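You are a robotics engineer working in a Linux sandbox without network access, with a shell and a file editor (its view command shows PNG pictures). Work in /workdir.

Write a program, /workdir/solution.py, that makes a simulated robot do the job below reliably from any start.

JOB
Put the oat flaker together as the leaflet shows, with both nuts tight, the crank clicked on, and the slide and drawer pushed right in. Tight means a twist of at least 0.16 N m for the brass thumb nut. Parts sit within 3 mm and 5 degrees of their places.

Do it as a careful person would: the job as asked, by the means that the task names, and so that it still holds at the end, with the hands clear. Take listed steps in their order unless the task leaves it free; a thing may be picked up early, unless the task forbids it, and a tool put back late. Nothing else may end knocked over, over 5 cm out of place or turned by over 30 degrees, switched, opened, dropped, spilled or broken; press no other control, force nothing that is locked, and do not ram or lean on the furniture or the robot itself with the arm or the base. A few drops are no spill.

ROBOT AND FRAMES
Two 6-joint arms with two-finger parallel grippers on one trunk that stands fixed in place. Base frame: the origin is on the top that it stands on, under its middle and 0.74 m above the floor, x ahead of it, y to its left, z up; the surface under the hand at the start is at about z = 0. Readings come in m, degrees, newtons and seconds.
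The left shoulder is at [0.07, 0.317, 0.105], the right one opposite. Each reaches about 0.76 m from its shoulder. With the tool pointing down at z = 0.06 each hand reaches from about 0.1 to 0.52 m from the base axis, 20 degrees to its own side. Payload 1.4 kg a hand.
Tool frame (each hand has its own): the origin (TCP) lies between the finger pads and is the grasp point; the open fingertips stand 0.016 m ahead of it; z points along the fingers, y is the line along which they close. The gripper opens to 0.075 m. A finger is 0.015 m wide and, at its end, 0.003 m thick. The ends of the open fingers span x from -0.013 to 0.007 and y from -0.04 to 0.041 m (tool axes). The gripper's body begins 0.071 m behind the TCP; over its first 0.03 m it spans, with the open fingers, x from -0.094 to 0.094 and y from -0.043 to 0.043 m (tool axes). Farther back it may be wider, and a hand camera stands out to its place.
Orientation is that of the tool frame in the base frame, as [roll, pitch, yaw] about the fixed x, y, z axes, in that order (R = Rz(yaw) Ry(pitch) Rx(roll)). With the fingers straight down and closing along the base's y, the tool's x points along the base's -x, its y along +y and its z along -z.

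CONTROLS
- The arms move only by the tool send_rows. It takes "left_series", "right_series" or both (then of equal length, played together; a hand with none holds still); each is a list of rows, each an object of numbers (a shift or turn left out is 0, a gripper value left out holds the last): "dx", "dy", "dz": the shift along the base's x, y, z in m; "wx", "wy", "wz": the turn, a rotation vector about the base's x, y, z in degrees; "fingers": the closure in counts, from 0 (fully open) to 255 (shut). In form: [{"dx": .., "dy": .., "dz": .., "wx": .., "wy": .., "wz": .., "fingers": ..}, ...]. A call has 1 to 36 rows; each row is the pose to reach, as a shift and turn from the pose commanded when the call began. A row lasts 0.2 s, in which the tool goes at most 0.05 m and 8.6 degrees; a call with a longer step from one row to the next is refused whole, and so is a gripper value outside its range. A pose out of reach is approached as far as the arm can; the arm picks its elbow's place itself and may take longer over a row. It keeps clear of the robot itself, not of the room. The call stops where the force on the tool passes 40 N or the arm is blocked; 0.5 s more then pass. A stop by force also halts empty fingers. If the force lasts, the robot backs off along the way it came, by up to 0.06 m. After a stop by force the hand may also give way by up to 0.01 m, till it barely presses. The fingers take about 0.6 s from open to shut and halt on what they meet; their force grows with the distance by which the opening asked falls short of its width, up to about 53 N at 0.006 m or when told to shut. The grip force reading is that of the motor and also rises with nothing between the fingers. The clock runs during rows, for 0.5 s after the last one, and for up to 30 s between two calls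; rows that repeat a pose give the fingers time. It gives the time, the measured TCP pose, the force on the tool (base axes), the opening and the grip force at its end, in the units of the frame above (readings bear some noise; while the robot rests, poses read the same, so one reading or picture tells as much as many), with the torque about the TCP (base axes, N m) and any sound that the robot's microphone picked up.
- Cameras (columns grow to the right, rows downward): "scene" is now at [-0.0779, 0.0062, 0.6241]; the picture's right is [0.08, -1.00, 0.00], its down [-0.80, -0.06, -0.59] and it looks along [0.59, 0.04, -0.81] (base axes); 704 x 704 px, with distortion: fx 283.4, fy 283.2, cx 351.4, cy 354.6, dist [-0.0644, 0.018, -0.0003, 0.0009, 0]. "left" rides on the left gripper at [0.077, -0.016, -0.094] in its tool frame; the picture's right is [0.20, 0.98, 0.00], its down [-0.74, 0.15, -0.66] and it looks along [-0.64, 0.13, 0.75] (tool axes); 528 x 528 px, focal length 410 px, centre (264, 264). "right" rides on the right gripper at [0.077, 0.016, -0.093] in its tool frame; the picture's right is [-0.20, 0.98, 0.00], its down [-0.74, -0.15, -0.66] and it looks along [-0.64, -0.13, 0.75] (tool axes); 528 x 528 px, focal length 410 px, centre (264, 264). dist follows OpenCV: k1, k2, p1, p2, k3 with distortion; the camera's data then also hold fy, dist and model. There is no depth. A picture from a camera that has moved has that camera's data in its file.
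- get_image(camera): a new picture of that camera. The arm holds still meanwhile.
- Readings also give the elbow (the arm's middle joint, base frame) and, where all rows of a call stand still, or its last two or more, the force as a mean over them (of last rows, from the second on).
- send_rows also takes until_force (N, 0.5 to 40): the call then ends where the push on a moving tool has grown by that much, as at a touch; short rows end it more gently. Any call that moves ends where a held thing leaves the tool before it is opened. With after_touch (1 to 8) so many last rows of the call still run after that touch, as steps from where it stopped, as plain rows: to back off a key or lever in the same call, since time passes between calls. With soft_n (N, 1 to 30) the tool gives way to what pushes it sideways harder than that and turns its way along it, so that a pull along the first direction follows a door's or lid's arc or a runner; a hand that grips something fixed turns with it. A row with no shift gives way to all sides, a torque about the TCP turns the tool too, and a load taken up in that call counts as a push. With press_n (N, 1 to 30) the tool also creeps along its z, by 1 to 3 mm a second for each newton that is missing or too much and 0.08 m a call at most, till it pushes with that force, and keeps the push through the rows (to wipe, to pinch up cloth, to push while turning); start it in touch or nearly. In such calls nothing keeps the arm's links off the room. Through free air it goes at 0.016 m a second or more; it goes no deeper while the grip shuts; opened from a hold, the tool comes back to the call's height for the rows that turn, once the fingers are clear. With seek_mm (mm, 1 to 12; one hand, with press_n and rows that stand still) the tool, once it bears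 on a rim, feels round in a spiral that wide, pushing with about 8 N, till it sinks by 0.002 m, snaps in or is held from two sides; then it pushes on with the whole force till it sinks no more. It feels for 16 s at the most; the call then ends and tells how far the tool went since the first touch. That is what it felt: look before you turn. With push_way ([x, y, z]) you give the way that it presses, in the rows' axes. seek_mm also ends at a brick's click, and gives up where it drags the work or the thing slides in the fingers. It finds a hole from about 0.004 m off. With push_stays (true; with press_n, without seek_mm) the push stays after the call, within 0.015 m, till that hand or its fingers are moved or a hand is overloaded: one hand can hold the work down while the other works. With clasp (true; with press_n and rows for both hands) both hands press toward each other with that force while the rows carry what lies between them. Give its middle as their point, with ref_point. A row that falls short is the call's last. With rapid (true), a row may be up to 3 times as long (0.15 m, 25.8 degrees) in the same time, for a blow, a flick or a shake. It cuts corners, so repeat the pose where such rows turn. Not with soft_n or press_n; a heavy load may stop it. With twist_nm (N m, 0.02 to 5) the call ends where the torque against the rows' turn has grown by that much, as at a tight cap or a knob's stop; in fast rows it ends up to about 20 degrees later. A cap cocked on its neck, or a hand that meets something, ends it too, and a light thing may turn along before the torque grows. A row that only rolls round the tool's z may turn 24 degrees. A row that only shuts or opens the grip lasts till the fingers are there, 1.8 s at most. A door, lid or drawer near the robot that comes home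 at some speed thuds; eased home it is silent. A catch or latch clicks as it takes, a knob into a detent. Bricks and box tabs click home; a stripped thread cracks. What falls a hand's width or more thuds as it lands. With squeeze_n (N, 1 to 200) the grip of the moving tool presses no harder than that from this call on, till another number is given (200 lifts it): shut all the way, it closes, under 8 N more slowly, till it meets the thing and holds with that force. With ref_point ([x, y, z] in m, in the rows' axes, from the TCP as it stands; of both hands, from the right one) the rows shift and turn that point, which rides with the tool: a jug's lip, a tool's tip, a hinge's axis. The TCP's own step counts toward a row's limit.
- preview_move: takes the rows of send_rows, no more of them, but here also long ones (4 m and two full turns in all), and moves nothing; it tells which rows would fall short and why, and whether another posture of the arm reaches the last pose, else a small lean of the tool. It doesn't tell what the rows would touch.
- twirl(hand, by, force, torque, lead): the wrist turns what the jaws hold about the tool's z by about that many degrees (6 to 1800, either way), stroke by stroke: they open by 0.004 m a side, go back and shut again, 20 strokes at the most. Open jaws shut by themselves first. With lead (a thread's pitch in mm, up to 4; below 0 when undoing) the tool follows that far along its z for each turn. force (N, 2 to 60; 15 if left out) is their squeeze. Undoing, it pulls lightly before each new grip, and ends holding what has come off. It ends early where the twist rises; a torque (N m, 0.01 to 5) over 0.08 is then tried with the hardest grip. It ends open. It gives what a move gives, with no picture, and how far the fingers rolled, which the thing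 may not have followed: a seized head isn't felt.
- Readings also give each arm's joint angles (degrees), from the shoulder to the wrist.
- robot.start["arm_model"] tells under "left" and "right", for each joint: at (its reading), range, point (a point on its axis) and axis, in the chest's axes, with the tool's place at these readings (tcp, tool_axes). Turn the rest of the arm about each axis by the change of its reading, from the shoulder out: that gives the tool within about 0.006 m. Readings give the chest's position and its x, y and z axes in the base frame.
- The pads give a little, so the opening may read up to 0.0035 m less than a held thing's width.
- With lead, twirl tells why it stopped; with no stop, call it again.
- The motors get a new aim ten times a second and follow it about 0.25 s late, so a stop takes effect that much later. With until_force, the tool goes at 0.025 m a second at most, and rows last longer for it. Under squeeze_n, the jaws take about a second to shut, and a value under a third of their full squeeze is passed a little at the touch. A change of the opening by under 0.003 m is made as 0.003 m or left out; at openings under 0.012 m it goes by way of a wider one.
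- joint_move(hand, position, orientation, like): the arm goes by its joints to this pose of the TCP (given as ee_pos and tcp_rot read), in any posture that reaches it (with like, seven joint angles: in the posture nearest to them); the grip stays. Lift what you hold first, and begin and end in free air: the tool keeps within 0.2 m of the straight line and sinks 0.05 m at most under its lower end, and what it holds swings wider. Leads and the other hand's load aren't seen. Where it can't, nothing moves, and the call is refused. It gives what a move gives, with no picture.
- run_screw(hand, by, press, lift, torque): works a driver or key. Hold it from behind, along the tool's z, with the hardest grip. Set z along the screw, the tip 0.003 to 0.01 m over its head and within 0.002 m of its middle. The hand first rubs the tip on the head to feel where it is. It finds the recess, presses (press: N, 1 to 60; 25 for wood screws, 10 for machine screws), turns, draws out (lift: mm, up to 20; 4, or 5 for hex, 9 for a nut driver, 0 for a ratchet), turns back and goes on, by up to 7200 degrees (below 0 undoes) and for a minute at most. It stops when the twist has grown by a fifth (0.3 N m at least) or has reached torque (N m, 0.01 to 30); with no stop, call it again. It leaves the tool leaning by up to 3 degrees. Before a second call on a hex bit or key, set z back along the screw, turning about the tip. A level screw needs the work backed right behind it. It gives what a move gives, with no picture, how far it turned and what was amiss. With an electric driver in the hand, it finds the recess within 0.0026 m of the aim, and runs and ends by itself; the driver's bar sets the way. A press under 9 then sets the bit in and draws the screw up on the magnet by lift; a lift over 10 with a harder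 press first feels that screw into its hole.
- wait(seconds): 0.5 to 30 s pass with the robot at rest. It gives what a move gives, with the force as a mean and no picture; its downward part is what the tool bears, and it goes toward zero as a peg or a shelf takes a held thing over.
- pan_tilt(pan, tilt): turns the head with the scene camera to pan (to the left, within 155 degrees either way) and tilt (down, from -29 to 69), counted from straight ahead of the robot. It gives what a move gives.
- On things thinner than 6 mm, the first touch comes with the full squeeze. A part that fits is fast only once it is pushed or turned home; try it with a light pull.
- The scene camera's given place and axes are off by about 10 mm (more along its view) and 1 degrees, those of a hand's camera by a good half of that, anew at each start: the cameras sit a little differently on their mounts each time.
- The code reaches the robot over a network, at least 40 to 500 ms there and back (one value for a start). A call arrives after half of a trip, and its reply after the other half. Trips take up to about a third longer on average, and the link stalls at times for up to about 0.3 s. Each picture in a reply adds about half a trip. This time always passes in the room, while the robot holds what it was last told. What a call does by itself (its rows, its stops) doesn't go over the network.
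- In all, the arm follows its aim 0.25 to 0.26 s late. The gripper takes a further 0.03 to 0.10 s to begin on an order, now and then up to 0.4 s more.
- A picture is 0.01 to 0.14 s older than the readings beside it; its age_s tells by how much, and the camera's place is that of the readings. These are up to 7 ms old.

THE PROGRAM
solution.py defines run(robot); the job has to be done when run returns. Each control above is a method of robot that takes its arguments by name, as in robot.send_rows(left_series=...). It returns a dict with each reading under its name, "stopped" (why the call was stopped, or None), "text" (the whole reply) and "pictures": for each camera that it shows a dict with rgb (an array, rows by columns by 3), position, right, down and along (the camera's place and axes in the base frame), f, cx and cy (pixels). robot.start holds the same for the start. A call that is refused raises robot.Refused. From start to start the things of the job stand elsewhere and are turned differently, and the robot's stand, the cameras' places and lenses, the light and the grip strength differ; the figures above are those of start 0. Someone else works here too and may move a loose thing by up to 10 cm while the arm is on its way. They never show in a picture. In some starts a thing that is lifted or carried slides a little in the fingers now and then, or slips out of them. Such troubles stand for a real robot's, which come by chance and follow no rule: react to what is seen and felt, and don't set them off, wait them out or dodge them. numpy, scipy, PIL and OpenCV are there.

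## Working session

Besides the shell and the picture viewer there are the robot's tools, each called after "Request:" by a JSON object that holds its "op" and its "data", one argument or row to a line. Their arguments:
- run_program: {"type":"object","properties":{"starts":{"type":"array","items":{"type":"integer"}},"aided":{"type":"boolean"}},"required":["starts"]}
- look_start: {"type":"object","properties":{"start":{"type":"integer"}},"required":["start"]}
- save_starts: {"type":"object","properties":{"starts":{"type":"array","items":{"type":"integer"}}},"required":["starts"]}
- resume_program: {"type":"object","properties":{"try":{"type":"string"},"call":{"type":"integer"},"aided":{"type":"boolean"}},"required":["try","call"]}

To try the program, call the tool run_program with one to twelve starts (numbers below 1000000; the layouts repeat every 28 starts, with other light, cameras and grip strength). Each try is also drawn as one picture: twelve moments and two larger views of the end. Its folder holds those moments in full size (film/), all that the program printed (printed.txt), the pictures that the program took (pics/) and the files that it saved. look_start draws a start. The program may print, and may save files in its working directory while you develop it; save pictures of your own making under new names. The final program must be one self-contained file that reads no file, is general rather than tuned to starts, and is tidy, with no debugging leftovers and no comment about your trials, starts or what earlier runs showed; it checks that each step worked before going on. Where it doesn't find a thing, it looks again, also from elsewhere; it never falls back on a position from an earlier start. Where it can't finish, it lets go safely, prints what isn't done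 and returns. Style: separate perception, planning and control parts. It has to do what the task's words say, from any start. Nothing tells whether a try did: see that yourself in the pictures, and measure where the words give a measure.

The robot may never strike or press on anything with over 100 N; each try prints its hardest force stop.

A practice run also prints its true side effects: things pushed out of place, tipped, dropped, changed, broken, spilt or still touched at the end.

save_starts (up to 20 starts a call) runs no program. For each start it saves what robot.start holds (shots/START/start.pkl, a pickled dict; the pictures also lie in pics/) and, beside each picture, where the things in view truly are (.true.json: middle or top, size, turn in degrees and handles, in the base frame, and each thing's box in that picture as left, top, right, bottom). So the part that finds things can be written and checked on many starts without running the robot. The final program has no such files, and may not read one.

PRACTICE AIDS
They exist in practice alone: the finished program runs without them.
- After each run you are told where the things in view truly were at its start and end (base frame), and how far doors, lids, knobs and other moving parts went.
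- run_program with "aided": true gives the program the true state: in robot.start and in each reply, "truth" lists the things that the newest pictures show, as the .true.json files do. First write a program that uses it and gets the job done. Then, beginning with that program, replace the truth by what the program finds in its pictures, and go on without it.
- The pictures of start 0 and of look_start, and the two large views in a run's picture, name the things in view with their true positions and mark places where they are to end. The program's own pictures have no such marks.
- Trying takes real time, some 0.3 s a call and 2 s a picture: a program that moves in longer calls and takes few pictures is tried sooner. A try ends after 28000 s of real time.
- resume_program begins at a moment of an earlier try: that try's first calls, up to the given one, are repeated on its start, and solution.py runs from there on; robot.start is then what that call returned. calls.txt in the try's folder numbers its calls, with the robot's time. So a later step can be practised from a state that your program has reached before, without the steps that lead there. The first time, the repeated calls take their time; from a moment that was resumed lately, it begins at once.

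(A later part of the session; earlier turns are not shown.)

```bash
cd /workdir; cat src/k_handling.py src/m_job.py
```

```text
# =====================================================================================
# Control: picking up, putting down and putting in
# =====================================================================================


class Handling(Looking):
    """What the two arms can do with one part at a time."""

    def approach(self, thing, plan):
        """Plans till a hand may hover over a thing for the first of the moves; gives those moves, or None."""
        for _ in range(15):
            moves = plan()
            if moves is None:
                break
            arm, grasp, stop = moves[0][:3]
            log("moves", thing.kind.name, thing.middle * 1e3, [(m.arm.side, m.grasp, (m.target.place @ thing.kind.grasps[m.grasp])[:3, 2], m.target.place[:2, 3] * 1e3) for m in moves])  #D
            tool = thing.pose @ thing.kind.grasps[grasp]
            try:
                self.travel(arm, stop.backed_off(tool), thing.kind.widths[grasp] + 2 * stop.gap, [tool])
            except Barred:
                continue
            return moves
        return None

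    def pick(self, thing, move):
        """Takes up the thing on the table that a hand hovers over."""
        found = find_again(self.world, self.cameras.of_hand(move.arm), thing)
        show(found, "before grasp")  #D
        if found.support[thing] < 0.4:
            raise Trouble("the %s is no longer where it lay" % thing.kind.name)
        found.accept()
        self.take(thing, move, move.source.way)

    def retake(self, thing, seat):
        """Takes a part out of its seat again."""
        moves = self.approach(thing, lambda: plan_retaking(self.world, thing, seat))
        if moves is None:
            raise Trouble("no hand can get at the %s" % thing.kind.name)
        self.steady(moves[0].arm, seat.base, thing)
        self.take(thing, moves[0], (seat.out(thing.pose) - seat.out(seat.route[0])) * seat.inward)

    def take(self, thing, move, away):
        arm, kind = move.arm, thing.kind
        grasp, width = kind.grasps[move.grasp], kind.widths[move.grasp]
        if arm.settle(thing.pose @ grasp) or norm(difference(arm.pose, thing.pose @ grasp)[:3]) > 0.006:
            arm.line(move.source.backed_off(thing.pose @ grasp))
            raise Trouble("the hand cannot get at the %s" % kind.name)
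        arm.fingers(0, squeeze_n=50)
        miss = difference(np.eye(4), inverse(arm.pose) @ thing.pose @ grasp)
        log("closed", arm.opening * 1e3, width * 1e3, miss * U, arm.force)  #D
        if not -0.004 < arm.opening - width < 0.003:
            self.withdraw(arm, move.source)
            raise Trouble("the fingers missed the %s" % kind.name)
        thing.holder, thing.grasp, thing.width, arm.snapped = arm, move.grasp, arm.opening, False
        thing.grip = thing.grasped = displaced(np.eye(4), miss * [1, 0, 1, 0, 1, 0]) @ inverse(grasp)
        arm.weight, arm.centre = WEIGHTS[kind.name], apply(thing.grip, thing.shape.middle)
        self.lead(thing, between(thing.pose, pose(away) @ thing.pose, 0.012))
        self.sight(thing)

    def withdraw(self, arm, stop):
        arm.weight = 0.0
        arm.fingers(arm.opening + 2 * stop.gap + 0.001)
        arm.line(stop.backed_off(arm.goal))

    def let_go(self, thing, stop):
        arm, thing.place, thing.holder = thing.holder, thing.pose, None
        self.withdraw(arm, stop)

    def carry(self, thing, stop):
        """Takes a held thing to where the route to a stop begins."""
        tools = [place @ inverse(thing.grip) for place in (*stop.route, stop.place)]
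        self.travel(thing.holder, tools[0], beyond=tools[1:])

    def put_down(self, thing, stop):
        arm = thing.holder
        self.carry(thing, stop)
        arm.line(lifted(stop.place, -0.002) @ inverse(thing.grip), step=0.01)
        self.let_go(thing, stop)
        thing.place = stop.place
        thing.tumbled = all(stop.place[2, :3] @ lying[2, :3] < 0.99 for lying in thing.kind.lying)

    def fetch(self, thing, seats):
        """Takes a loose thing in a grasp that suits one of the seats; gives that seat."""
        for _ in range(7):
            self.locate(thing)
            moves = self.approach(thing, lambda: plan_moves(self.world, thing, seats))
            if moves is None:
                if not any(self.remove(other, thing.middle) for other in blockers(self.world, thing, seats)):
                    self.shove(thing)
                continue
            self.pick(thing, moves[0])
            if moves[0].target in seats:
                return moves[0].target
            self.put_down(thing, moves[0].target)
        raise Trouble("the %s does not come to lie as needed" % thing.kind.name)

    def remove(self, thing, point):
        """Moves a loose thing well away from a point; tells whether that could be done."""
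        self.locate(thing)
        moves = self.approach(thing, lambda: plan_removal(self.world, thing, point))
        if moves:
            self.pick(thing, moves[0])
            self.put_down(thing, moves[0].target)
        return bool(moves)

    def shove(self, thing):
        """Pushes a thing that no hand can take along the table, with shut fingertips."""
        for start, stroke in [] if thing.kind.name in STOOD else shoves(self.world, thing):
            for arm, tool in pushing_poses(self.world, thing, start, stroke, 0.035 * Z, 125):
                try:
                    self.travel(arm, lifted(tool, 0.035), 0.0, [tool, pose(stroke) @ tool])
                except Barred:
                    continue
                log("shove", thing.kind.name, thing.middle * 1e3, stroke * 1e3, arm.side, tool[:3, 2])  #D
                self.steady(arm, thing)
                stopped = arm.settle(tool) or arm.line(pose(stroke) @ tool, 0.006)
                arm.line(pose(0.035 * Z - 0.008 * unit(stroke)) @ arm.goal)
                thing.place, thing.tumbled = pose(stroke - 0.01 * unit(stroke)) @ thing.place, True
                return self.must(stopped)
        raise Trouble("no hand can take the %s" % thing.kind.name)

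    def lead(self, thing, places, seat=None, pushes=0.0):
        """Leads a held thing through poses, pushing it into the seat with so many newtons."""
        arm, tools = thing.holder, [place @ inverse(thing.grip) for place in places]
        if seat is None:
            return self.must(arm.through(tools))
        arm.count_from_here()
        point = apply(thing.grip @ inverse(seat.home), seat.edge)
        return self.must(arm.through(tools, forces=np.outer(pushes, seat.inward), point=point))

    def hover(self, thing, seat, misses):
        """Brings a held part over the mouth of its seat and gives the poses that lead in from there.

        They make up for a part of what the arm has missed by, and stray the more the more tries have failed.
        """
        stray = np.cross(seat.inward, self.random.normal(0, min(len(misses), 6) * 0.0003, 3))
        places = [pose(stray) @ seat.at(row) for row in seat.entry]
        thing.holder.settle(places[0] @ inverse(thing.grip))
        self.sight(thing, seat.base)
        miss = np.clip(difference(places[0], thing.pose)[:3], -0.004, 0.004)
        misses.append(miss - seat.inward * (miss @ seat.inward))
        log("hover", difference(places[0], thing.pose) * U, stray * 1e3)  #D
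        return [pose(-0.5 * np.mean(misses, 0)) @ place for place in places[1:]]

    def enter(self, thing, seat):
        """Gets a held part started in its seat, trying again where it stays on the rim."""
        misses = []
        self.carry(thing, seat)
        for attempt in range(8):
            if attempt == (0 if seat.view else 2):
                self.watch(thing, seat)
            if attempt == 0:
                self.sight(thing, seat.base)
            places = self.hover(thing, seat, misses)
            self.lead(thing, places + places[-1:], seat, np.r_[np.zeros(len(places) - 2), 0.5, 1, 1] * seat.push)
            short = seat.out(thing.pose) - seat.out(seat.route[-1])
            log("entered", attempt, "short %.1f" % (short * 1e3), difference(seat.route[-1], thing.pose) * U, thing.holder.force)  #D
            if short < seat.lag:
                return
            clear = pose(-0.006 * seat.inward) @ thing.pose
            self.lead(thing, [clear] + between(clear, seat.route[0], 0.004, 4))
        raise Trouble("the %s does not go in" % thing.kind.name)

    def sink(self, thing, seat):
        """Takes a part that has entered its seat as far as the hand goes along, rocking it where it sticks."""
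        goal = seat.out(seat.place)
        self.lead(thing, between(seat.out_by(seat.out(thing.pose)), seat.out_by(goal - 0.002), 0.005))
        for rocking in (1.5, 3, 3, 4, 4, 4):
            log("sunk", rocking, "short %.1f" % ((seat.out(thing.pose) - goal) * 1e3), difference(seat.place, thing.pose) * U, thing.holder.force)  #D
            if seat.out(thing.pose) < 1.2 * goal + 0.0012:
                break
            deeper = seat.out_by(max(goal - 0.002, seat.out(thing.pose) - 0.008))
            rocked = [displaced(deeper, np.r_[0, 0, 0, sign * rocking * axis]) for axis in seat.axes.T for sign in BOTH]
            self.lead(thing, rocked + between(deeper, seat.out_by(max(goal - 0.002, seat.out(deeper) - 0.005)), 0.005))
        self.lead(thing, [seat.out_by(seat.out(thing.pose))])
        if seat.out(thing.pose) > 1.2 * goal + 0.005:
            raise Trouble("the %s sticks" % thing.kind.name)

    def draw_out(self, thing, seat):
        """Takes a held part back to where it is clear of its seat."""
        length = seat.out(seat.route[0]) - seat.out(thing.pose)
        if length > 0 and norm(thing.middle - apply(seat.home, thing.shape.middle)) < seat.depth + 0.03:
            self.lead(thing, between(thing.pose, pose(-length * seat.inward) @ thing.pose, 0.008))

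    def still_held(self):
        """After a failed step, strikes off what has slipped out of a hand; gives what has not, or None."""
        self.watcher = None
        for thing in filter(None, map(self.world.load, self.arms)):
            if not thing.dropped:
                return thing
            thing.holder.weight, thing.place, thing.holder = 0.0, thing.pose, None
            self.world.lose(thing)
        return None

    def find_lost(self):
        while self.world.lost:
            thing = self.world.lost.pop()
            self.search(thing.kind, thing.middle)

    def set_aside(self, thing):
        """Puts a held thing down on the table; a guard, which would not stand there, goes back into its block."""
        if thing.kind.name == "guard":
            stops = [seat for block in self.world.named("guard block") for seat in block_seats(block)
                     if not self.world.taken(apply(seat.home, thing.shape.middle), thing)]
        else:
            stops = table_halts(self.world, thing, thing.kind.lying)
        for stop in stops_in_reach(self.world, thing, stops)[:8]:
            try:
                return self.put_down(thing, stop) if stop.mouth is None else self.put_back(thing, stop)
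            except Barred:
                continue
        raise Trouble("there is no room to put the %s down" % thing.kind.name)

    def put_back(self, thing, seat):
        self.enter(thing, seat)
        self.sink(thing, seat)
        self.let_go(thing, seat)
        thing.place, self.watcher = seat.home, None

    def loose_parts(self, name):
        """The loose parts of a kind, the nearest to the frame first."""
        stand = KINDS.get(STOOD.get(name))
        if stand and not self.world.named(STANDS[stand.name][0][0]) and (self.world.named(stand.name) or self.search(stand)):
            self.locate(self.world.named(stand.name)[0], 0.08, 60)
            self.world.unpack(self.world.named(stand.name)[0])
        if not self.world.loose(name) and not self.search(KINDS[name]):
            raise Trouble("no %s is to be found" % name)
        return sorted(self.world.loose(name), key=lambda thing: norm(thing.middle - self.world.frame.middle))
# =====================================================================================
# The job
# =====================================================================================


class Step:
    """One part to put in, and how far that has got."""

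    def __init__(self, title, name, seats, *details):
        self.title, self.name, self.make_seats, self.details = title, name, seats, details
        self.part = self.seat = None
        self.snapped = self.done = False

    def seats(self, world):
        on_hopper = self.name in ("slide", "lid")
        return self.make_seats(world.named("hopper")[0] if on_hopper else world.frame, *self.details)


def leaflet():
    ends, sides = ((1, "back"), (-1, "front")), ((1, "left"), (-1, "right"))
    steps = [Step("%s %s bush" % (a, b), "bush", bush_seats, end, side) for end, a in ends for side, b in sides]
    steps += [Step(name, name, roller_seats, end, name) for end, name in ((1, "short roller"), (-1, "long roller"))]
    steps += [Step(word + " guard", "guard", guard_seats, end) for end, word in ends]
    steps += [Step(word + " " + name, name, seats, side) for name, seats in (("clamp", clamp_seats), ("nut", nut_seats))
              for side, word in sides]
    last = {"crank": crank_seats, "hopper": hopper_seats, "slide": slide_seats, "drawer": drawer_seats, "lid": lid_seats}
    return steps + [Step(name, name, seats) for name, seats in last.items()]


class Job(Fastening):
    """Goes through the leaflet."""

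    ATTEMPTS = 10
    HANDLES = {"slide": (-15.5, 0, 8), "drawer": (-30.1, 0, 29.8)}

    def __init__(self, robot):
        super().__init__(robot)
        self.steps = leaflet()

    def run(self):
        try:
            self.survey()
            for step in self.steps:
                self.persist(step)
        except Exception as trouble:
            print("Gave up: %s." % trouble)
            print("Not done: %s." % ", ".join(step.title for step in self.steps if not step.done))
            log("GAVE UP", traceback.format_exc())  #D
        else:
            print("The flaker is put together.")
        self.stand_clear()
        log("END")  #D

    def persist(self, step):
        """Whatever goes wrong in a step, tries it again from what is then seen and felt."""
        for attempt in range(self.ATTEMPTS):
            if attempt % 4 == 0:
                self.left.refused, self.right.refused = [], []
            try:
                return self.carry_out(step, attempt)
            except Exception:
                log("TROUBLE", step.title, sys.exc_info()[1] if isinstance(sys.exc_info()[1], Trouble) else "BUG " + traceback.format_exc())  #D
                if attempt == self.ATTEMPTS - 1:
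                    raise

    def carry_out(self, step, attempt):
        """Takes a step on from wherever earlier attempts have left it."""
        seats, held = step.seats(self.world), self.still_held()
        usable = held and held.kind.name == step.name and stops_in_reach(self.world, held, seats)
        if held and (not usable or attempt % 3 == 0 and step.name != "guard"):
            held = self.set_aside(held)
        self.find_lost()
        if held:
            self.put_in(step, held, usable[attempt % len(usable)])
        elif step.part not in self.world.things:
            parts = self.loose_parts(step.name)
            thing = parts[attempt // 3 % len(parts)]
            self.clear_way(thing, seats)
            self.put_in(step, thing, self.fetch(thing, seats))
        elif not self.inspect(step.part, step.seat, out=step.seat.play):
            self.retake(step.part, step.seat)
            self.put_in(step, step.part, step.seat)
        self.make_fast(step)
        self.watcher, step.done = None, True

    def clear_way(self, thing, seats):
        """Moves the loose parts aside that lie where this one is to go."""
        places = [place for seat in seats for place in (seat.home, seat.route[0])]
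        for other in in_the_way(self.world, thing.shape, places, thing):
            if not self.remove(other, places[1][:3, 3]):
                self.shove(other)

    def put_in(self, step, thing, seat):
        """Puts a held part into its seat, lets go and sees that it sits there."""
        arm, step.part, thing.fitted = thing.holder, None, False
        try:
            if step.name == "nut":
                self.start_thread(thing, seat)
            else:
                self.enter(thing, seat)
                self.sink(thing, seat)
            if step.name == "crank":
                self.click_on(thing, seat)
        except Trouble:
            if not thing.dropped:
                self.draw_out(thing, seat)
                raise
            if seat.out(thing.pose) > seat.depth + 0.005:
                raise
        self.let_go(thing, seat)
        step.part, step.seat, step.snapped, thing.fitted = thing, seat, arm.snapped, True
        if not self.inspect(thing, seat, list(filter(None, (arm, self.watcher))), seat.play):
            raise Trouble("the %s sits badly" % step.name)
        self.watcher = None

    def make_fast(self, step):
        thing, seat = step.part, step.seat
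        if step.name == "nut":
            thing.place = seat.out_by(seat.out(thing.place))
            self.screw_down(thing, seat)
        elif step.name == "crank" and not step.snapped:
            self.press_on(thing, seat)
        elif step.name in self.HANDLES:
            self.push_home(thing, seat, self.HANDLES[step.name])
        if step.name != "hopper":
            thing.place = seat.resting(thing.place)

    def stand_clear(self):
        """Leaves both hands empty and folded away."""
        def empty_hands():
            held = self.still_held()
            if held:
                self.set_aside(held)

        for action in (empty_hands, lambda: self.park(self.left), lambda: self.park(self.right)):
            try:
                action()
            except Exception as trouble:
                print("Could not stand clear: %s." % trouble)


def run(robot):
    Job(robot).run()
```

```bash
cd /workdir; cat src/e_world.py src/h_seats.py
```

```text
# =====================================================================================
# The world: the kinds of part, the ways to hold them, and where everything is believed to be
# =====================================================================================

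FINGERTIP = 0.016


def pinches(centre, closing, width, depths, cost=0.0, along=None, leans=range(-180, 180, 10)):
    """Grasps that close along one axis, with the fingertips reaching so many mm past the centre.

    Gives rows of (tool pose in the part's frame, width, cost), one for each lean about the closing
    axis, counted from the direction given as along.
    """
    closing = unit(closing)
    if along is None:
        along = -Z if abs(closing[2]) < 0.5 else X
    rows = []
    for lean, depth, side in itertools.product(leans, depths, BOTH):
        z = turn(closing, lean)[:3, :3] @ along
        rotation = np.stack([np.cross(side * closing, z), side * closing, z], 1)
        position = np.array(centre) * MM + z * (depth * MM - FINGERTIP)
        rows.append((pose(position, rotation), width * MM, cost + 0.5 * (depths[0] - depth)))
    return rows


def turns(axis, step, period=360):
    return [turn(axis, angle) for angle in np.arange(0, period, step)]


def fingers_fit(shape, grasp, width):
    spheres = hand_spheres(int(width / MM) + 5, 0)
    return (shape.distance(apply(grasp, spheres[:, :3])) > spheres[:, 3]).all()


def on_table(shape, T):
    return lifted(T, -apply(T, shape.corners)[:, 2].min())


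class Kind:
    """A sort of thing.

    lying lists the turns in which it can rest on the table, the usual one first, and it is set down in
    the first so many of them; alike lists the turns that leave it looking the same; the tint is its redness
    and yellowness against the table's.  What is set out facing the robot is turned from it by the angle
    named facing at the most.
    """

    def __init__(self, name, shape, count=1, tint=None, lying=(np.eye(4),), halting=1, alike=(np.eye(4),), grasps=(),
                 facing=180):
        self.name, self.shape, self.count, self.tint = name, shape, count, tint
        self.alike, self.facing = list(alike), facing
        self.lying = [on_table(shape, T) for T in lying]
        self.halting = self.lying[:halting]
        grasps = [row for row in grasps if fingers_fit(shape, *row[:2])]
        self.grasps, self.widths, self.costs = (np.array([row[k] for row in grasps]) for k in range(3))

    def yaws(self, place, step, most=180):
        """The turns about the upright that make a difference to a thing that lies so."""
        up = place[2, :3]
        yaws = np.arange(0, 360 / sum(up @ T[:3, :3] @ up > 0.99 for T in self.alike), step)
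        return yaws[np.abs(wrap(yaws)) <= most]

    def at(self, spot, yaw, lying):
        """The pose in which its middle is over a spot on the table."""
        place = turn(Z, yaw) @ lying
        return shift(*(spot - apply(place, self.shape.middle))[:2]) @ place


def roller_grasps():
    return [row for spin in turns(Y, 15) for y in (-12, 0, 12) for row in
            pinches((0, y, 0), spin[:3, 0], 30, [5], abs(y) / 6, -spin[:3, 2], range(-40, 41, 20))]


def round_grasps(height, width, depths):
    return [row for spin in turns(Z, 15, 180) for row in
            pinches((0, 0, height), spin[:3, 0], width, depths, leans=range(-60, 61, 10))]


def hopper_grasps():
    return [row for side in turns(Z, 90) for row in
            pinches(side[:3, :3] @ [57.25, 0, 100], side[:3, 0], 5.9, [5.5], leans=range(-60, 61, 10))]


def drawer_grasps():
    leans = range(-60, 61, 10)
    sides = [row for side in BOTH for x, cost in ((20, 0), (45, 1)) for row in
             pinches((x, 35.85 * side, 40), Y, 4.7, [8], cost, leans=leans)]
    ends = [row for x, width in ((-2.1, 11.5), (87.85, 4.7)) for row in
            pinches((x, 0, 46), X, width, [8, 4], 1, leans=leans)]
    return sides + ends


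def crank_grasps():
    plate = [row for side in BOTH for row in pinches((0, -16.7, -35), Y, 6, [4], 1, side * X, range(-50, 51, 10))]
    handle = [row for y, cost in ((-58, 0), (-42, 1)) for row in pinches((0, y, -75), Z, 19.2, [6], cost)]
    return plate + handle + pinches((0, -11, 0), X, 20, [5], along=Y, leans=range(-45, 46, 5))


HALF_TURNS = turns(Z, 180)
WEIGHTS = {"bush": 0.4, "short roller": 2.8, "long roller": 2.9, "guard": 0.2, "clamp": 0.5, "nut": 0.5, "crank": 0.8,
           "hopper": 2.2, "slide": 0.6, "drawer": 0.95, "lid": 1.2}
KINDS = {kind.name: kind for kind in (
    Kind("leaflet", LEAFLET, tint=(0.21, -0.02), facing=10), Kind("frame", FRAME, tint=(0.48, 0.22), facing=60),
    Kind("hopper", HOPPER, tint=(0.56, 0.24), grasps=hopper_grasps()),
    Kind("bowl", BOWL, tint=(0.2, -0.06), alike=turns(Z, 15)),
    Kind("drawer", DRAWER, tint=(0.54, 0.2), grasps=drawer_grasps()),
    Kind("lid", LID, tint=(0.54, 0.09), alike=turns(Z, 90), grasps=round_grasps(29, 25.8, [8])),
    Kind("roller rest", REST), Kind("guard block", GUARD_BLOCK, alike=HALF_TURNS),
    Kind("long roller", LONG_ROLLER, alike=turns(Y, 15), grasps=roller_grasps()),
    Kind("short roller", SHORT_ROLLER, alike=[flip @ spin for flip in HALF_TURNS for spin in turns(Y, 15)],
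         grasps=roller_grasps()),
    Kind("guard", GUARD, 2, alike=HALF_TURNS, halting=0,
         grasps=pinches((0, 0, 50), X, 3.8, [7, 4], leans=range(-60, 61, 10))),
    Kind("slide", SLIDE, tint=(0.21, -0.05), grasps=pinches((-8.5, 0, 10), Y, 28.8, [4], leans=range(-60, 61, 10))),
    Kind("clamp", CLAMP, 2, (0.22, -0.11), alike=HALF_TURNS, lying=[np.eye(4), turn(X, 180), turn(X, 90)],
         grasps=pinches((0, 0, 10), Y, 24, [5, 3]) + pinches((0, 0, 8.5), X, 62, [4], 5)),
    Kind("crank", CRANK, tint=(0.42, -0.02), grasps=crank_grasps(), facing=60,
         lying=[turn(Y, -90), turn(X, -79.2), turn(Y, 90)], halting=2),
    Kind("nut", NUT, 2, (0.75, 0.56), alike=turns(Z, 15), lying=[np.eye(4), turn(X, 90)],
         grasps=round_grasps(9, 23.8, [4])),
    Kind("bush", BUSH, 4, (1.04, 0.35), alike=HALF_TURNS,
         grasps=pinches((0, 0, 10), Y, 30.8, [5.5, 3.5]) + pinches((0, 0, 13), X, 19, [4], 4),
         lying=[np.eye(4), turn(X, 180), turn(Y, 90), turn(X, 90)]))}
STANDS = {
    "full roller rest": (("roller rest", np.eye(4)), ("long roller", shift(-0.0313, 0, 0.024)),
                         ("short roller", shift(0.0313, 0, 0.024))),
    "full guard block": (("guard block", np.eye(4)), ("guard", shift(-0.024, 0, 0.005)), ("guard", shift(0.024, 0, 0.005)))}
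KINDS.update({name: Kind(name, merged([(KINDS[member].shape, T) for member, T in STANDS[name]]), tint=(0.25, -0.03), **more)
              for name, more in zip(STANDS, ({"facing": 60}, {"alike": HALF_TURNS}))})
STOOD = {member: name for name, members in STANDS.items() for member, _ in members}
SET_OUT = [kind for kind in KINDS.values() if kind.name not in STOOD]


class Thing:
    """One thing in the room.  While an arm holds it, its pose follows from that arm's."""

    def __init__(self, kind, place):
        self.kind, self.shape = kind, kind.shape
        self.place, self.fitted, self.tumbled = place, False, False
        self.holder = self.grasp = self.grip = self.grasped = self.width = None

    @property
    def pose(self):
        return self.place if self.holder is None else self.holder.pose @ self.grip

    @property
    def middle(self):
        return apply(self.pose, self.shape.middle)

    @property
    def dropped(self):
        return self.holder.opening < 0.5 * self.width

    @property
    def top(self):
        return apply(self.pose, self.shape.corners)[:, 2].max()

    def distance(self, points):
        return self.shape.distance(apply(inverse(self.pose), points))


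def obstacle(place, xs, ys, zs):
    return Thing(Kind("obstacle", Shape([block(xs, ys, zs, 0)])), place)


class World:
    """The frame, the other things and the two arms."""

    def __init__(self, arms):
        self.arms, self.frame = arms, None
        self.forget()

    def forget(self):
        """Strikes off everything but the robot's own trunk, mast and plates, and the frame if that has been found."""
        self.table, self.lost = None, []
        self.things = [obstacle(np.eye(4), (-50, 50), (-50, 50), (0, 50)),
                       obstacle(np.eye(4), (-110, 25), (-25, 25), (0, 700))]
        self.things += [obstacle(arm.nominal.mount, (-38, 38), (-102, 102), (0, 2)) for arm in self.arms]
        self.things += [self.frame] if self.frame else []

    def add(self, name, place):
        self.things.append(Thing(KINDS[name], place))
        return self.things[-1]

    def lose(self, thing):
        """Strikes a thing off that is not where it was thought to be."""
        self.lost.append(thing)
        self.things.remove(thing)

    def unpack(self, stand):
        """Counts a stand and the parts on it as separate things from now on."""
        self.things.remove(stand)
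        for name, T in STANDS[stand.kind.name]:
            self.add(name, stand.place @ T)

    def missing(self, kind):
        return len(self.named(kind.name)) < kind.count

    def taken(self, point, but):
        """Whether a point lies in some other thing."""
        return any(norm(point - thing.middle) < 0.012 or thing.distance(point[None])[0] < 0.002
                   for thing in self.things if thing is not but)

    def named(self, name):
        return [thing for thing in self.things if thing.kind.name == name]

    def loose(self, name):
        return [thing for thing in self.named(name) if not thing.fitted]

    def movable(self):
        """The loose parts that may be put elsewhere for a while."""
        return [thing for name in WEIGHTS if name not in STOOD for thing in self.loose(name)]

    def other(self, arm):
        return self.arms[1] if arm is self.arms[0] else self.arms[0]

    def load(self, arm):
        return next((thing for thing in self.things if thing.holder is arm), None)
# =====================================================================================
# Planning: the places of the parts in the flaker, and the ways into them
# =====================================================================================

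AXLE_HEIGHT, CLAMP_TOP, GUARD_TOP = SLOT_FLOOR + 9.6, CHEEK_TOP + 17, GROOVE_FLOOR + 60
THREAD_LENGTH, THREAD_PITCH = 6.5, 1.0


class Seat(Stop):
    """The place of a part, given in millimetres in the axes of the base that takes it, and the way into it.

    The part goes in by the depth along inward.  The entry lists shifts, and turns about its leading edge,
    from the pose in which that edge is at the mouth: the first, which is reached from the standoff, hovers
    over it, and the last is well in.  A part that stays behind that by more than the lag has caught on the
    rim.  The hand lets go where the part is still out by so much.  The view gives the distance, elevation
    and azimuth from which a seat is best seen; if there is one, the free hand looks on from there.  A part
    that is seen to be within the slack of its place sits in it.
    """

    def __init__(self, base, origin, alike, inward, depth, edge, entry, out=0, way=(0, 0, 30), gap=3, push=0.0, view=None,
                 slack=2.4, standoff=None, lag=None):
        self.base, self.axes, self.edge = base, base.place[:3, :3], apply(base.place, np.add(origin, edge) * MM)
        self.inward, self.depth, self.entry = self.axes @ inward, depth * MM, np.array(entry, float)
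        self.home, self.push, self.view = base.place @ pose(np.array(origin) * MM) @ alike, push, view
        self.play, self.slack, self.mouth = max(1.4 * out, 2 * push) * MM, slack * MM, self.edge - self.depth * self.inward
        self.lag = lag * MM if lag else 0.4 * (self.depth - self.out(self.at(self.entry[-1])))
        standoff = self.axes @ (-12 * inward if standoff is None else standoff) * MM
        route = [pose(standoff) @ self.at(self.entry[0]), self.at(self.entry[2]), self.at(self.entry[-1])]
        super().__init__(self.out_by(out * MM), self.axes @ way * MM, gap * MM, route, self.mouth)

    def out_by(self, length):
        return pose(-length * self.inward) @ self.home

    def at(self, row):
        moved = self.mouth + self.axes @ row[:3] * MM
        return pose(moved) @ turn(self.axes @ row[3:], 1.0) @ pose(-self.edge) @ self.home

    def out(self, place):
        """How far the leading edge of a part in this pose still has to go."""
        return (self.edge - apply(place @ inverse(self.home), self.edge)) @ self.inward

    def resting(self, _place):
        """The pose at home that is nearest to the given one."""
        return self.home

    def guesses(self, believed):
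        """Poses in which a part may have come to rest that was let go in the given one."""
        outs = sorted(np.arange(0, self.depth + 0.002, 0.004), key=lambda out: abs(out - self.out(believed)))
        return [believed] + [self.out_by(out) for out in outs[:8]]

    def holds(self, thing, out=0.0):
        """Whether a part sits as it should, if need be short of home by up to the given length."""
        place = pose(-np.clip(self.out(thing.place), 0, out) * self.inward) @ self.resting(thing.place)
        off = norm(thing.middle - apply(place, thing.shape.middle))
        return off < self.slack + 0.05 * out and norm(difference(place, thing.place)[3:]) < 4 + 40 * out


class Axle(Seat):
    """The crank's seat, in which it is free to swing."""

    def admits(self, tools):
        """Only a hand that is behind the hub can push hard enough."""
        return (tools[:, :3, 2] @ self.inward > 0.7) & (np.linalg.norm(tools[:, :3, 3] - self.edge, axis=1) < 0.04)

    def swung(self, angle):
        return pose(self.edge) @ pose(rotation=self.axes) @ turn(Y, angle)

    def swing(self, place):
        return np.degrees(np.arctan2(*(self.axes.T @ place[:3, 2])[[0, 2]]))

    def resting(self, place):
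        return self.swung(self.swing(place))

    def guesses(self, believed):
        return [self.swung(angle) for angle in sorted(range(-48, 49, 6), key=abs)] + [believed]


def slot_entry(inward, side, tilt, offset, weave):
    """Dips one edge into a slot, sweeps it to the wall on that side, weaves along it and sets the part straight."""
    rows = [(-offset, -4, 0, 1), (-offset, 0, 0, 1), (-offset, 2.6, 0, 1), (-offset / 2, 2.8, 0, 1), (0.5, 3, 0, 1),
            (3.5, 3.2, 0, 1), (4, 3.4, 0.6, 1), (4, 3.6, 1, 1), (4, 3.8, 0, 1), (4, 4, -1, 0.9), (4, 5, 0, 0.7),
            (4, 6.5, 0.4, 0.5), (3, 8.5, -0.3, 0.3), (2, 10.5, 0, 0.15)]
    across = np.cross(side, inward)
    return [np.r_[side * sweep + inward * into + across * weave * off, across * tilt * part]
            for sweep, into, off, part in rows]


def corner_entry(inward, sides, tilts, offsets, deep, scales):
    """Dips one corner in, sweeps it into the corner of the hole, and takes out the second tilt, then the first.

    The third tilt, about the way in, keeps the far corner off the wall till it has dipped in as well.
    """
    rows = np.array([(0, 0, -4, 1, 1, 1), (0, 0, 0, 1, 1, 1), (0, 0, 2.5, 1, 1, 1), (0, 0, 3, 1, 1, 1),
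                     (3, 3, 3.3, 1, 1, 1), (4, 4, 3.6, 1, 0.65, 0.85), (4, 4, 3.8, 1, 0.3, 0.7), (4, 3, 4, 1, -0.1, 0.5),
                     (4, 2, 4.5, 0.8, -0.2, 0), (4, 0, 5.5, 0.6, 0, 0), (3, -1, 7, 0.4, 0, 0), (2, 1, 9, 0.2, 0, 0),
                     (1, 0, 12, 0.05, 0, 0), (0, 0, 15, 0, 0, 0)])
    shifts = np.minimum(rows[:, :3] * scales, [np.inf, np.inf, deep])
    shifts[:3, :2] -= offsets
    axes = np.vstack([np.cross(sides, inward), np.cross(sides[1], sides[0])])
    return np.c_[shifts @ np.vstack([sides, inward]), rows[:, 3:] * tilts @ axes]


def peg_entry(inward, side, tilt, deep):
    """Hooks the low rim of a hole over a peg, draws it against the peg from that side and sets the part straight."""
    rows = [(1.5, -4, 1), (1.5, -1, 1), (1.5, 1, 1), (1, 2.2, 1), (-1.5, 2.6, 1), (-4, 3, 1), (-5, 3.5, 0.8),
            (-4, 4.5, 0.5), (-2, 0.7 * deep, 0.25), (0, deep, 0)]
    return [np.r_[side * sweep + inward * into, np.cross(side, inward) * tilt * part] for sweep, into, part in rows]


def straight_entry(inward, deep):
    return [np.r_[inward * into, 0, 0, 0] for into in (-4, 0, deep / 3, 2 * deep / 3, deep)]


def bush_seats(frame, end, side):
    return [Seat(frame, (end * SLOT_X, side * STUD_Y, SLOT_FLOOR), alike, -Z, CHEEK_TOP - SLOT_FLOOR, 8 * end * X,
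                 slot_entry(-Z, end * X, 18, 4.5, 5)) for alike in HALF_TURNS]


def roller_seats(frame, end, name):
    return [Seat(frame, (end * SLOT_X, 0, AXLE_HEIGHT), alike, -Z, CHEEK_TOP - AXLE_HEIGHT + 14, (0, 34, -15),
                 slot_entry(-Z, Y, 5, 2.5, 0) + straight_entry(-Z, 24)[-2:], gap=2, slack=5.5)
            for alike in KINDS[name].alike]


def guard_seats(frame, end):
    return [Seat(frame, (end * GROOVE_X, 0, GROOVE_FLOOR), alike, -Z, CHEEK_TOP - GROOVE_FLOOR, (-1.9, 43.5 * side, 0),
                 corner_entry(-Z, (-X, side * Y), (24, 6, 2.2), (3.3, 1.8), 15, (1, 1, 1.35)), gap=2, slack=4)
            for alike in HALF_TURNS for side in BOTH]


def block_seats(block):
    """The places of the guards in the block that they come in."""
    return [Seat(block, T[:3, 3] / MM, alike, -Z, 12.7, (-1.9 * side, 0, 0), slot_entry(-Z, -side * X, 20, 1.9, 0), gap=2)
            for _, T in STANDS["full guard block"][1:] for alike in HALF_TURNS for side in BOTH]


def clamp_seats(frame, side):
    return [Seat(frame, (0, side * STUD_Y, CHEEK_TOP), alike, -Z, STUD_TOP - CHEEK_TOP, (0, 0, 0), peg_entry(-Z, -X, 12, 9))
            for alike in HALF_TURNS]


def nut_seats(frame, side):
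    return [Seat(frame, (0, side * STUD_Y, CLAMP_TOP), alike, -Z, STUD_TOP - CLAMP_TOP, (0, 0, 0), straight_entry(-Z, 7),
                 out=THREAD_LENGTH, gap=4) for alike in KINDS["nut"].alike]


def crank_seats(frame):
    return [Axle(frame, (-SLOT_X, -80, AXLE_HEIGHT), np.eye(4), Y, 12, (0, 0, 0), peg_entry(Y, Z, 10, 9), way=(0, -22, 12),
                 gap=4, push=2.0, slack=4.5)]


def hopper_seats(frame):
    return [Seat(frame, (0, 0, GUARD_TOP), np.eye(4), -Z, 31, (0, 0, -6), straight_entry(-Z, 33), way=(0, 0, 22), gap=5,
                 view=(0.2, 15, 45), lag=6.5)]


def slide_seats(hopper):
    return [Seat(hopper, (-HOPPER_FRONT, 0, MOUTH[0] + 0.4), np.eye(4), X, 78.2, (78.2, 25.5 * side, 0),
                 corner_entry(X, (-Z, side * Y), (12, 6, 0), (1.5, 1.8), 7, (0.8, 0.6, 1)), out=40, way=(-15, 0, 20),
                 view=(0.17, 20, 50)) for side in BOTH]


def drawer_seats(frame):
    return [Seat(frame, (-CHEEK_END, 0, BASE_TOP + 0.7), np.eye(4), X, 90.2, (90.2, 38.2 * side, 0),
                 np.array(slot_entry(X, side * Y, 8, 4, 0)) * [2, 1, 1, 1, 1, 1] + [0, 0, 3, 0, 0, 0], out=48,
                 way=(0, 0, 18), gap=5, view=(0.2, 25, 45), standoff=(-4, 0, 12)) for side in BOTH]


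def lid_seats(hopper):
    return [Seat(hopper, (0, 0, HOPPER_TOP), alike, -Z, 6, (-53.2, 53.2 * side, -6),
                 corner_entry(-Z, (-X, side * Y), (4, 3, 0), (2, 2), 8, (0.5, 0.5, 1)), way=(-15, 0, 15),
                 view=(0.22, 5, 45))
            for alike in KINDS["lid"].alike for side in BOTH]
```

```bash
cd /workdir; cat src/l_fastening.py; cat src/g_survey.py; sed -n 100,144p src/c_parts.py
```

```text
# =====================================================================================
# Control: screwing and pushing home
# =====================================================================================


class Fastening(Handling):
    """What makes a part fast once it has been put in."""

    TIGHT = 0.36

    def start_thread(self, nut, seat):
        """Sets a held nut on its stud.  The thread has caught when a light pull leaves the nut there."""
        misses = []
        for _ in range(10):
            self.carry(nut, seat)
            self.sight(nut, seat.base)
            places = self.hover(nut, seat, misses)
            self.lead(nut, places + places[::-1] + [pose(-0.004 * seat.inward) @ places[0]])
            log("pulled", len(misses) - 1, difference(seat.place, nut.pose) * U, nut.holder.force)  #D
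            if seat.out(nut.pose) < seat.depth:
                return self.lead(nut, [seat.place])
        raise Trouble("the nut does not catch on its thread")

    def screw_down(self, nut, seat):
        """Turns a nut down stroke by stroke, with a grip that slips before it could harm the thread."""
        arm, tools = turning_strokes(self.world, nut)
        if tools is None or len(tools) < 5:
            raise Trouble("no hand can turn the nut")
        log("strokes", arm.side, len(tools), tools[0][2, 2])  #D
        advance = THREAD_PITCH * MM * abs(wrap(yaw_of(tools[-1]) - yaw_of(tools[0]))) / 360
        self.travel(arm, lifted(nut.place @ tools[len(tools) // 2], 0.02), 0.034)
        self.steady(arm, self.world.frame)
        poses = list(nut.place @ tools)
        back = poses[len(poses) // 2:0:-1]
        strokes = (seat.out(nut.place) + 0.0015) / advance
        for stroke in range(int(1.1 * strokes) + 8):
            rows = [lifted(T, 0.004) for T in back] + [lifted(poses[0], 0.001), poses[0], poses[0]]
            self.must(arm.through(rows, opening=0.033, squeeze_n=200))
            self.must(arm.through(poses[:2], opening=0, squeeze_n=34))
            log("stroke", "%.2f" % arm.twist, arm.opening * 1e3, difference(poses[1], arm.pose) * U)  #D
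            if not 0.02 < arm.opening < 0.026:
                raise Trouble("the fingers missed the nut")
            if arm.twist < 0.11 and stroke < 1.1 * strokes:
                self.must(arm.through(poses[2:]))
                nut.place = lifted(nut.place, -min(advance, seat.out(nut.place)))
                poses = list(nut.place @ tools)
                back = poses[:0:-1]
            elif self.tighten(arm, poses[1:]):
                nut.place = seat.home
                return self.withdraw(arm, seat)
            else:
                back = poses[min(5, len(poses) - 1):0:-1]
        self.withdraw(arm, seat)
        raise Trouble("the nut does not get tight")

    def tighten(self, arm, poses):
        """Turns on in small steps with a hard grip; tells whether the nut took the full twist."""
        arm.fingers(0, squeeze_n=200)
        for T in [T for a, b in zip(poses[:4], poses[1:]) for T in between(a, b, 1, 2.1)]:
            self.must(arm.through([T]))
            log("tighten", "%.2f" % arm.twist, arm.torque[2])  #D
            if arm.twist > self.TIGHT:
                self.must(arm.through([arm.pose]))
                return True
        return False

    def click_on(self, crank, seat):
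        """Pushes a held crank along its axle, harder and harder, till it snaps on."""
        arm, places = crank.holder, [seat.out_by(-0.001)] * 6
        arm.fingers(0, squeeze_n=200)
        try:
            for force in range(4, 56, 4):
                self.lead(crank, places, seat, np.linspace(force - 4, force, 7)[1:])
                log("push", force, difference(seat.home, crank.pose) * U, crank.holder.force)  #D
                if arm.snapped or seat.out(crank.pose) > 0.005 or norm(arm.force) > 33:
                    break
            self.lead(crank, places, seat, np.linspace(force, 0, 7)[1:])
        except Trouble:
            if not arm.snapped:
                raise

    def push(self, thing, seat, point, stroke, forces, most=60):
        """Pushes a point of a thing with shut fingertips: by the stroke, then with each force; tells if it snapped."""
        for arm, tool in pushing_poses(self.world, thing, point, stroke, -0.02 * unit(stroke), most):
            try:
                self.travel(arm, pose(-0.02 * unit(stroke)) @ tool, 0.0, [tool, pose(stroke) @ tool])
            except Trouble:
                continue
            self.steady(arm, seat.base, thing)
            arm.snapped = False
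            arm.settle(tool)
            for force in forces:
                poses = between(arm.goal, pose(stroke) @ tool, 0.004) + [pose(stroke) @ tool] * 2
                stopped = arm.through(poses, forces=force * unit(stroke), point=PUSH_POINT)
                log("pushed", force, stopped, difference(pose(stroke) @ tool, arm.pose) * U, arm.force)  #D
                if arm.snapped or stopped:
                    break
            arm.through([arm.goal] * 2, forces=np.outer([force / 2 * (not stopped), 0], unit(stroke)), point=PUSH_POINT)
            arm.line(pose(stroke - 0.025 * unit(stroke)) @ tool)
            return arm.snapped
        raise Trouble("no hand can push the %s" % thing.kind.name)

    def press_on(self, crank, seat):
        """Pushes the hub of a crank that hangs on its axle till it snaps, or is seen to be right on."""
        hub = apply(crank.place, [0, -0.0197, 0])
        snapped = self.push(crank, seat, hub, 0.002 * seat.inward, (8, 14, 20, 26, 32, 36), 35)
        if not self.inspect(crank, seat) or not snapped and seat.out(crank.place) > 0.001:
            raise Trouble("the crank does not click on")

    def push_home(self, thing, seat, handle):
        """Pushes a part that runs in a guide right in, by a point of it given in millimetres."""
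        for force, doubt in ((3, 0.0012), (7, 0.0016), (12, 0.002), (12, seat.slack)):
            stroke = seat.inward * (seat.out(thing.place) + 0.0015)
            self.push(thing, seat, apply(thing.place, np.array(handle) * MM), stroke, [force])
            thing.place = seat.home
            if self.inspect(thing, seat) and seat.out(thing.place) < doubt:
                return
        raise Trouble("the %s does not go right in" % thing.kind.name)
# =====================================================================================
# Perception: taking stock of the table
# =====================================================================================


def disc(radius):
    return cv2.getStructuringElement(cv2.MORPH_ELLIPSE, (2 * radius + 1,) * 2)


def best_apart(rated, kind, count):
    """The best of some pairs of a score and a pose, leaving out those that are much the same."""
    chosen = []
    for _, place in sorted(rated, key=lambda pair: -pair[0]):
        if len(chosen) < count and all(norm(apply(place - other, kind.shape.middle)) > 0.15 * kind.shape.radius
                                       or np.abs(place - other)[:3, :3].max() > 0.1 for other in chosen):
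            chosen.append(place)
    return chosen


class Stocktaking:
    """Explains what stands out from the table in one picture, thing by thing.

    Its map is 1 where something is still unexplained, -1 on the bare table and 0 where nothing can be told,
    as beyond the table's far edge.
    """

    def __init__(self, world, picture):
        self.world, self.picture, self.back = world, picture, inverse(picture.pose)
        bare = (picture.tints[..., 0] > 0.72) & (np.abs(picture.tints[..., 1]) < 0.12)
        self.map = np.where(bare, -1, 1).astype(np.float32)
        spots = picture.on_table(np.dstack(np.meshgrid(*[np.arange(picture.size)] * 2)))
        if world.table is None:
            world.table = self._table_edges(bare, spots)
        self.beyond = (spots[..., 0] > world.table[1, 0]).astype(np.float32)
        self.map[((spots[..., :2] < world.table[0]) | (spots[..., :2] > world.table[1])).any(-1)] = 0
        for shape, T, _ in picture.blockers:
            self._cross_out(shape, T, 0.003)
        for arm in world.arms:
            self._cross_out(arm_shape(arm), self.back, 0.0)
        for thing in world.things:
            if thing.shape.depth(apply(inverse(thing.pose), picture.pose[None, :3, 3]))[0] > 0.02:
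                self._cross_out(thing.shape, self.back @ thing.pose, 0.004)

    @staticmethod
    def _table_edges(bare, spots):
        within = bare & (np.abs(spots[..., 0] - 0.5) < 0.45) & (np.abs(spots[..., 1]) < 1)
        labels = ndimage.label(cv2.morphologyEx(within.astype(np.uint8), cv2.MORPH_OPEN, disc(3)))[0]
        points = spots[labels == np.argmax(np.bincount(labels[labels > 0]))]
        return np.percentile(points[:, :2], [0.2, 99.8], axis=0) + [[0, 0.03], [-0.02, -0.03]]

    def _cross_out(self, shape, T, margin):
        pixels = margin * self.picture.f / max(apply(T, shape.middle)[2], 0.1)
        self.map[cv2.dilate(self.picture.outline(shape, T), disc(int(pixels + 1))) > 0] = 0

    def _seeds(self, kind, lying, count):
        """Spots on the table where there is a patch of about the right size."""
        step = max(0.004, kind.shape.radius / 4)
        xs, ys = (np.arange(low, high, step) for low, high in self.world.table.T)
        spots = np.array([(x, y, min(apply(lying, kind.shape.middle)[2], 0.065)) for x in xs for y in ys])
        points = apply(self.back, spots)
        keep = (points[:, 2] > 0.05) & self.picture.inside(self.picture.project(points))
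        spots, points = spots[keep], points[keep]
        pixels, radii = self.picture.project(points), kind.shape.radius * self.picture.f / points[:, 2:]
        sums = cv2.integral(np.maximum(self.map, 0))

        def mean(part):
            (a, b), (c, d) = (np.clip(pixels + sign * part * radii + 1, 0, self.picture.size).astype(int).T for sign in BOTH)
            return (sums[b, a] - sums[b, c] - sums[d, a] + sums[d, c]) / np.maximum((a - c) * (b - d), 1)

        merit, chosen = mean(0.5) - 1.3 * mean(1.6) + 0.5 * mean(1.0), []
        while len(chosen) < count and len(merit) and merit.max() > 0.03:
            chosen.append(spots[np.argmax(merit)])
            merit[np.linalg.norm(spots - chosen[-1], axis=1) < kind.shape.radius] = 0
        return chosen

    def _slide(self, shape, place, window):
        """Slides a shape's outline over the map; gives the best contrast and the pose that has it."""
        T = self.back @ place
        pixels, middle = self.picture.project(apply(T, shape.corners)), apply(place, shape.middle)
        extent = np.ptp(pixels, axis=0).max()
        scale = 1 + int(extent // 60)
        reach = int(window * extent / scale)
        corner = np.floor(pixels.min(0)) - 4 * scale
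        width, height = (np.ptp(pixels, axis=0) / scale).astype(int) + 10
        inside = self.picture.outline(shape, T, np.zeros((height, width), np.uint8), corner, scale)
        around = cv2.dilate(inside, disc(3)) - inside
        inside, around = ((mask / max(2 * mask.sum(), 1)).astype(np.float32) for mask in (inside, around))
        warp = np.c_[scale * np.eye(2), corner - reach * scale + (scale - 1) / 2]

        def overlap(image, kernel):
            patch = cv2.warpAffine(image, warp, (width + 2 * reach, height + 2 * reach),
                                   flags=cv2.INTER_LINEAR | cv2.WARP_INVERSE_MAP)
            return cv2.matchTemplate(patch, kernel, cv2.TM_CCORR)

        tall = overlap(self.beyond, inside) if middle[2] > 0.03 else 0
        _, contrast, _, best = cv2.minMaxLoc(overlap(self.map, inside - around) + tall)
        pixel = self.picture.project(apply(self.back, middle)) + scale * (np.array(best) - reach)
        return contrast, pose(self.picture.on_table(pixel, middle[2]) - middle) @ place

    def _fitted(self, kind, place):
        """The pose that the picture's edges make of a guess, and how well they bear it out."""
        thing = Thing(kind, place)
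        pixels = kind.shape.radius * self.picture.f / apply(self.back, thing.middle)[2]
        reaches = (20, 8) * int(pixels > 60) + (8,) * int(pixels > 25) + (5, 3, 2, 2)
        fit = Adjustment(self.world, [self.picture], {thing: ON_TABLE * (1 + (pixels > 60))}, hands=HAND_SPREADS / 100,
                         reaches=reaches)
        return fit.poses[thing], fit.support[thing]

    def _score(self, kind, place, support):
        outline = self.picture.outline(kind.shape, self.back @ place) > 0
        fresh = outline & (self.map > 0)
        if fresh.sum() < 0.15 * outline.sum() or not fresh.any():
            return 0.0
        odd = 0.0 if kind.tint is None else max(0.0, norm(self.picture.tints[fresh].mean(0) - kind.tint) - 0.15)
        return self._slide(kind.shape, place, 0)[0] + 0.7 * support - odd

    def candidates(self, kind, tumbled):
        """Fitted poses, each with its support, for a kind of thing that lies as it was set out, or has tumbled."""
        found = []
        for lying in kind.lying if tumbled else kind.lying[:1]:
            for spot in self._seeds(kind, lying, 6 + kind.count):
                yaws = kind.yaws(lying, 15, 180 if tumbled else kind.facing)
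                trials = [self._slide(kind.shape, kind.at(spot, yaw, lying), 0.3) for yaw in yaws]
                found += sorted(trials, key=lambda pair: -pair[0])[:3]
        found = [self._slide(kind.shape, place, 0.1) for place in best_apart(found, kind, 24)]
        return [self._fitted(kind, place) for place in best_apart(found, kind, 4 + 4 * kind.count)]

    def find(self, kinds, tumbled=False, least=0.7):
        """Lets the missing kinds compete for what is unexplained, and adds the winners to the world."""
        entries = [[np.inf, kind, *found] for kind in filter(self.world.missing, kinds)
                   for found in self.candidates(kind, tumbled)]
        while entries:
            entry = max(entries, key=lambda each: each[0])
            bound, kind, place, support = entry
            entry[0] = self._score(kind, place, support) if self.world.missing(kind) else 0.0
            if entry[0] < least:
                entries = [each for each in entries if each is not entry]
            elif entry[0] >= bound:
                log('found', kind.name, round(entry[0], 2), apply(place, kind.shape.middle) * 1e3) if len(self.world.things) > 22 or tumbled or entry[0] < 1 else 0  #D
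                self.world.add(kind.name, place).tumbled = tumbled
                self._cross_out(kind.shape, self.back @ place, 0.004)

    def find_all(self):
        """The first stocktaking: everything lies as it was set out, the rollers and guards on their stands."""
        for least in (1.1, 1.0, 0.85, 0.7):
            self.find(SET_OUT, least=least)


def arm_shape(arm):
    """A rough hull of an arm's links, in the base frame."""
    joints = [arm.kin.mount[:3, 3], *arm.kin.chain(arm.joints)[1][0]]
    ball = 0.042 * np.vstack([np.eye(3), -np.eye(3), 0.58 * np.array(list(itertools.product(BOTH, repeat=3)))])
    return Shape([Solid(np.vstack([a + ball, b + ball]) / MM, 0) for a, b in zip(joints, joints[1:])])
FRAME, BUSH, CLAMP, CRANK = frame_shape(), bush_shape(), clamp_shape(), crank_shape()
HOPPER, SLIDE, DRAWER, LID, REST = hopper_shape(), slide_shape(), drawer_shape(), lid_shape(), rest_shape()
SHORT_ROLLER = roller_shape(80)
LONG_ROLLER = roller_shape(92, rod(1, (0, 0), 8, (-80, -72), 1.5))
LEAFLET, BOWL = leaflet_shape(), Shape([lathed(2, (0, 0), [(0, 35), (35, 72), (74, 95)])], spacing=0.004)
GUARD = Shape([block((-1.9, 1.9), (-43.5, 43.5), (0, 60))], spacing=0.0015, clear=True)
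GUARD_BLOCK = Shape([block((-38, 38), (-30, 30), (0, 17.7))])
NUT = Shape([rod(2, (0, 0), 11.9, (0, 16))], [circle(2, (0, 0), 4.1, z) for z in (0, 16)], 0.001)

FINGER_OUTLINE = np.array([(-57.9, 2.86, -43.8), (-16.65, 0.05, 1.85), (-4.2, 0.05, 15.6), (6.1, 0.05, 15.65),
                           (6.85, 2.7, 16), (7, 7.55, -11.6), (7.1, 22.9, -48.8)])


@functools.lru_cache(maxsize=None)
def hand_shape(opening_mm):
    """The fingers and the gripper's body in the tool frame; they only hide other things."""
    knee = [(-28, 1, -11.6), (-28, 7.5, -11.6), (7, 0.5, -11.6), FINGER_OUTLINE[5]]
    blade = [*FINGER_OUTLINE[1:5], (-4.2, 2.7, 15.6), *knee]
    root = [(7.2, 30, -68), (7.2, 2.5, -68), (-85, 3, -68), (-85, 26, -68), *knee]
    solids = [Solid((np.array(points) + [0, opening_mm / 2, 0]) * [1, side, 1], 0)
              for points in (blade, root) for side in BOTH]
    return Shape(solids + [block((-97, 8), (-48, 48), (-92, -66), 0), rod(2, (-44, 0), 32, (-92, -180), 0, 8)])


def outline_shape(opening_mm):
    """The outline of the fingers as the hand's own camera sees it."""
    lines = [(FINGER_OUTLINE + [0, opening_mm / 2, 0]) * [1, side, 1] for side in BOTH]
    return Shape([block((-94, 8), (-48, 48), (-110, -100), 0)], lines, 0.001)


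FINGER_SECTIONS = [(14.2, -5.4, 3), (11, -8.4, 3.3), (7, -12, 4), (2, -16.5, 5), (-4, -22, 6), (-12, -29, 8),
                   (-22, -38, 12), (-34, -49, 17), (-48, -62, 23), (-60, -97, 25)]
BODY_SPHERES = [(x, y, -82, 20) for x in (-80, -45, -10) for y in (-26, 0, 26)] + [
    (-44, 0, -112, 34), (-44, 0, -150, 38), (10, 0, -112, 14), (35, 0, -110, 14), (60, 0, -108, 14)]


@functools.lru_cache(maxsize=None)
def hand_spheres(opening_mm, camera_y_mm):
    """Rows of x, y, z, radius that cover the hand, in the tool frame."""
    rows = BODY_SPHERES + [(87, camera_y_mm, -105, 20)]
    for z, far, thickness in FINGER_SECTIONS:
        radius = thickness / 2
        for x in np.linspace(far + radius, 7 - radius, int((7 - far - thickness) / max(4, 1.6 * radius)) + 2):
            rows += [(x, side * (opening_mm / 2 + radius), z, radius) for side in BOTH]
    return np.array(rows) * MM
```

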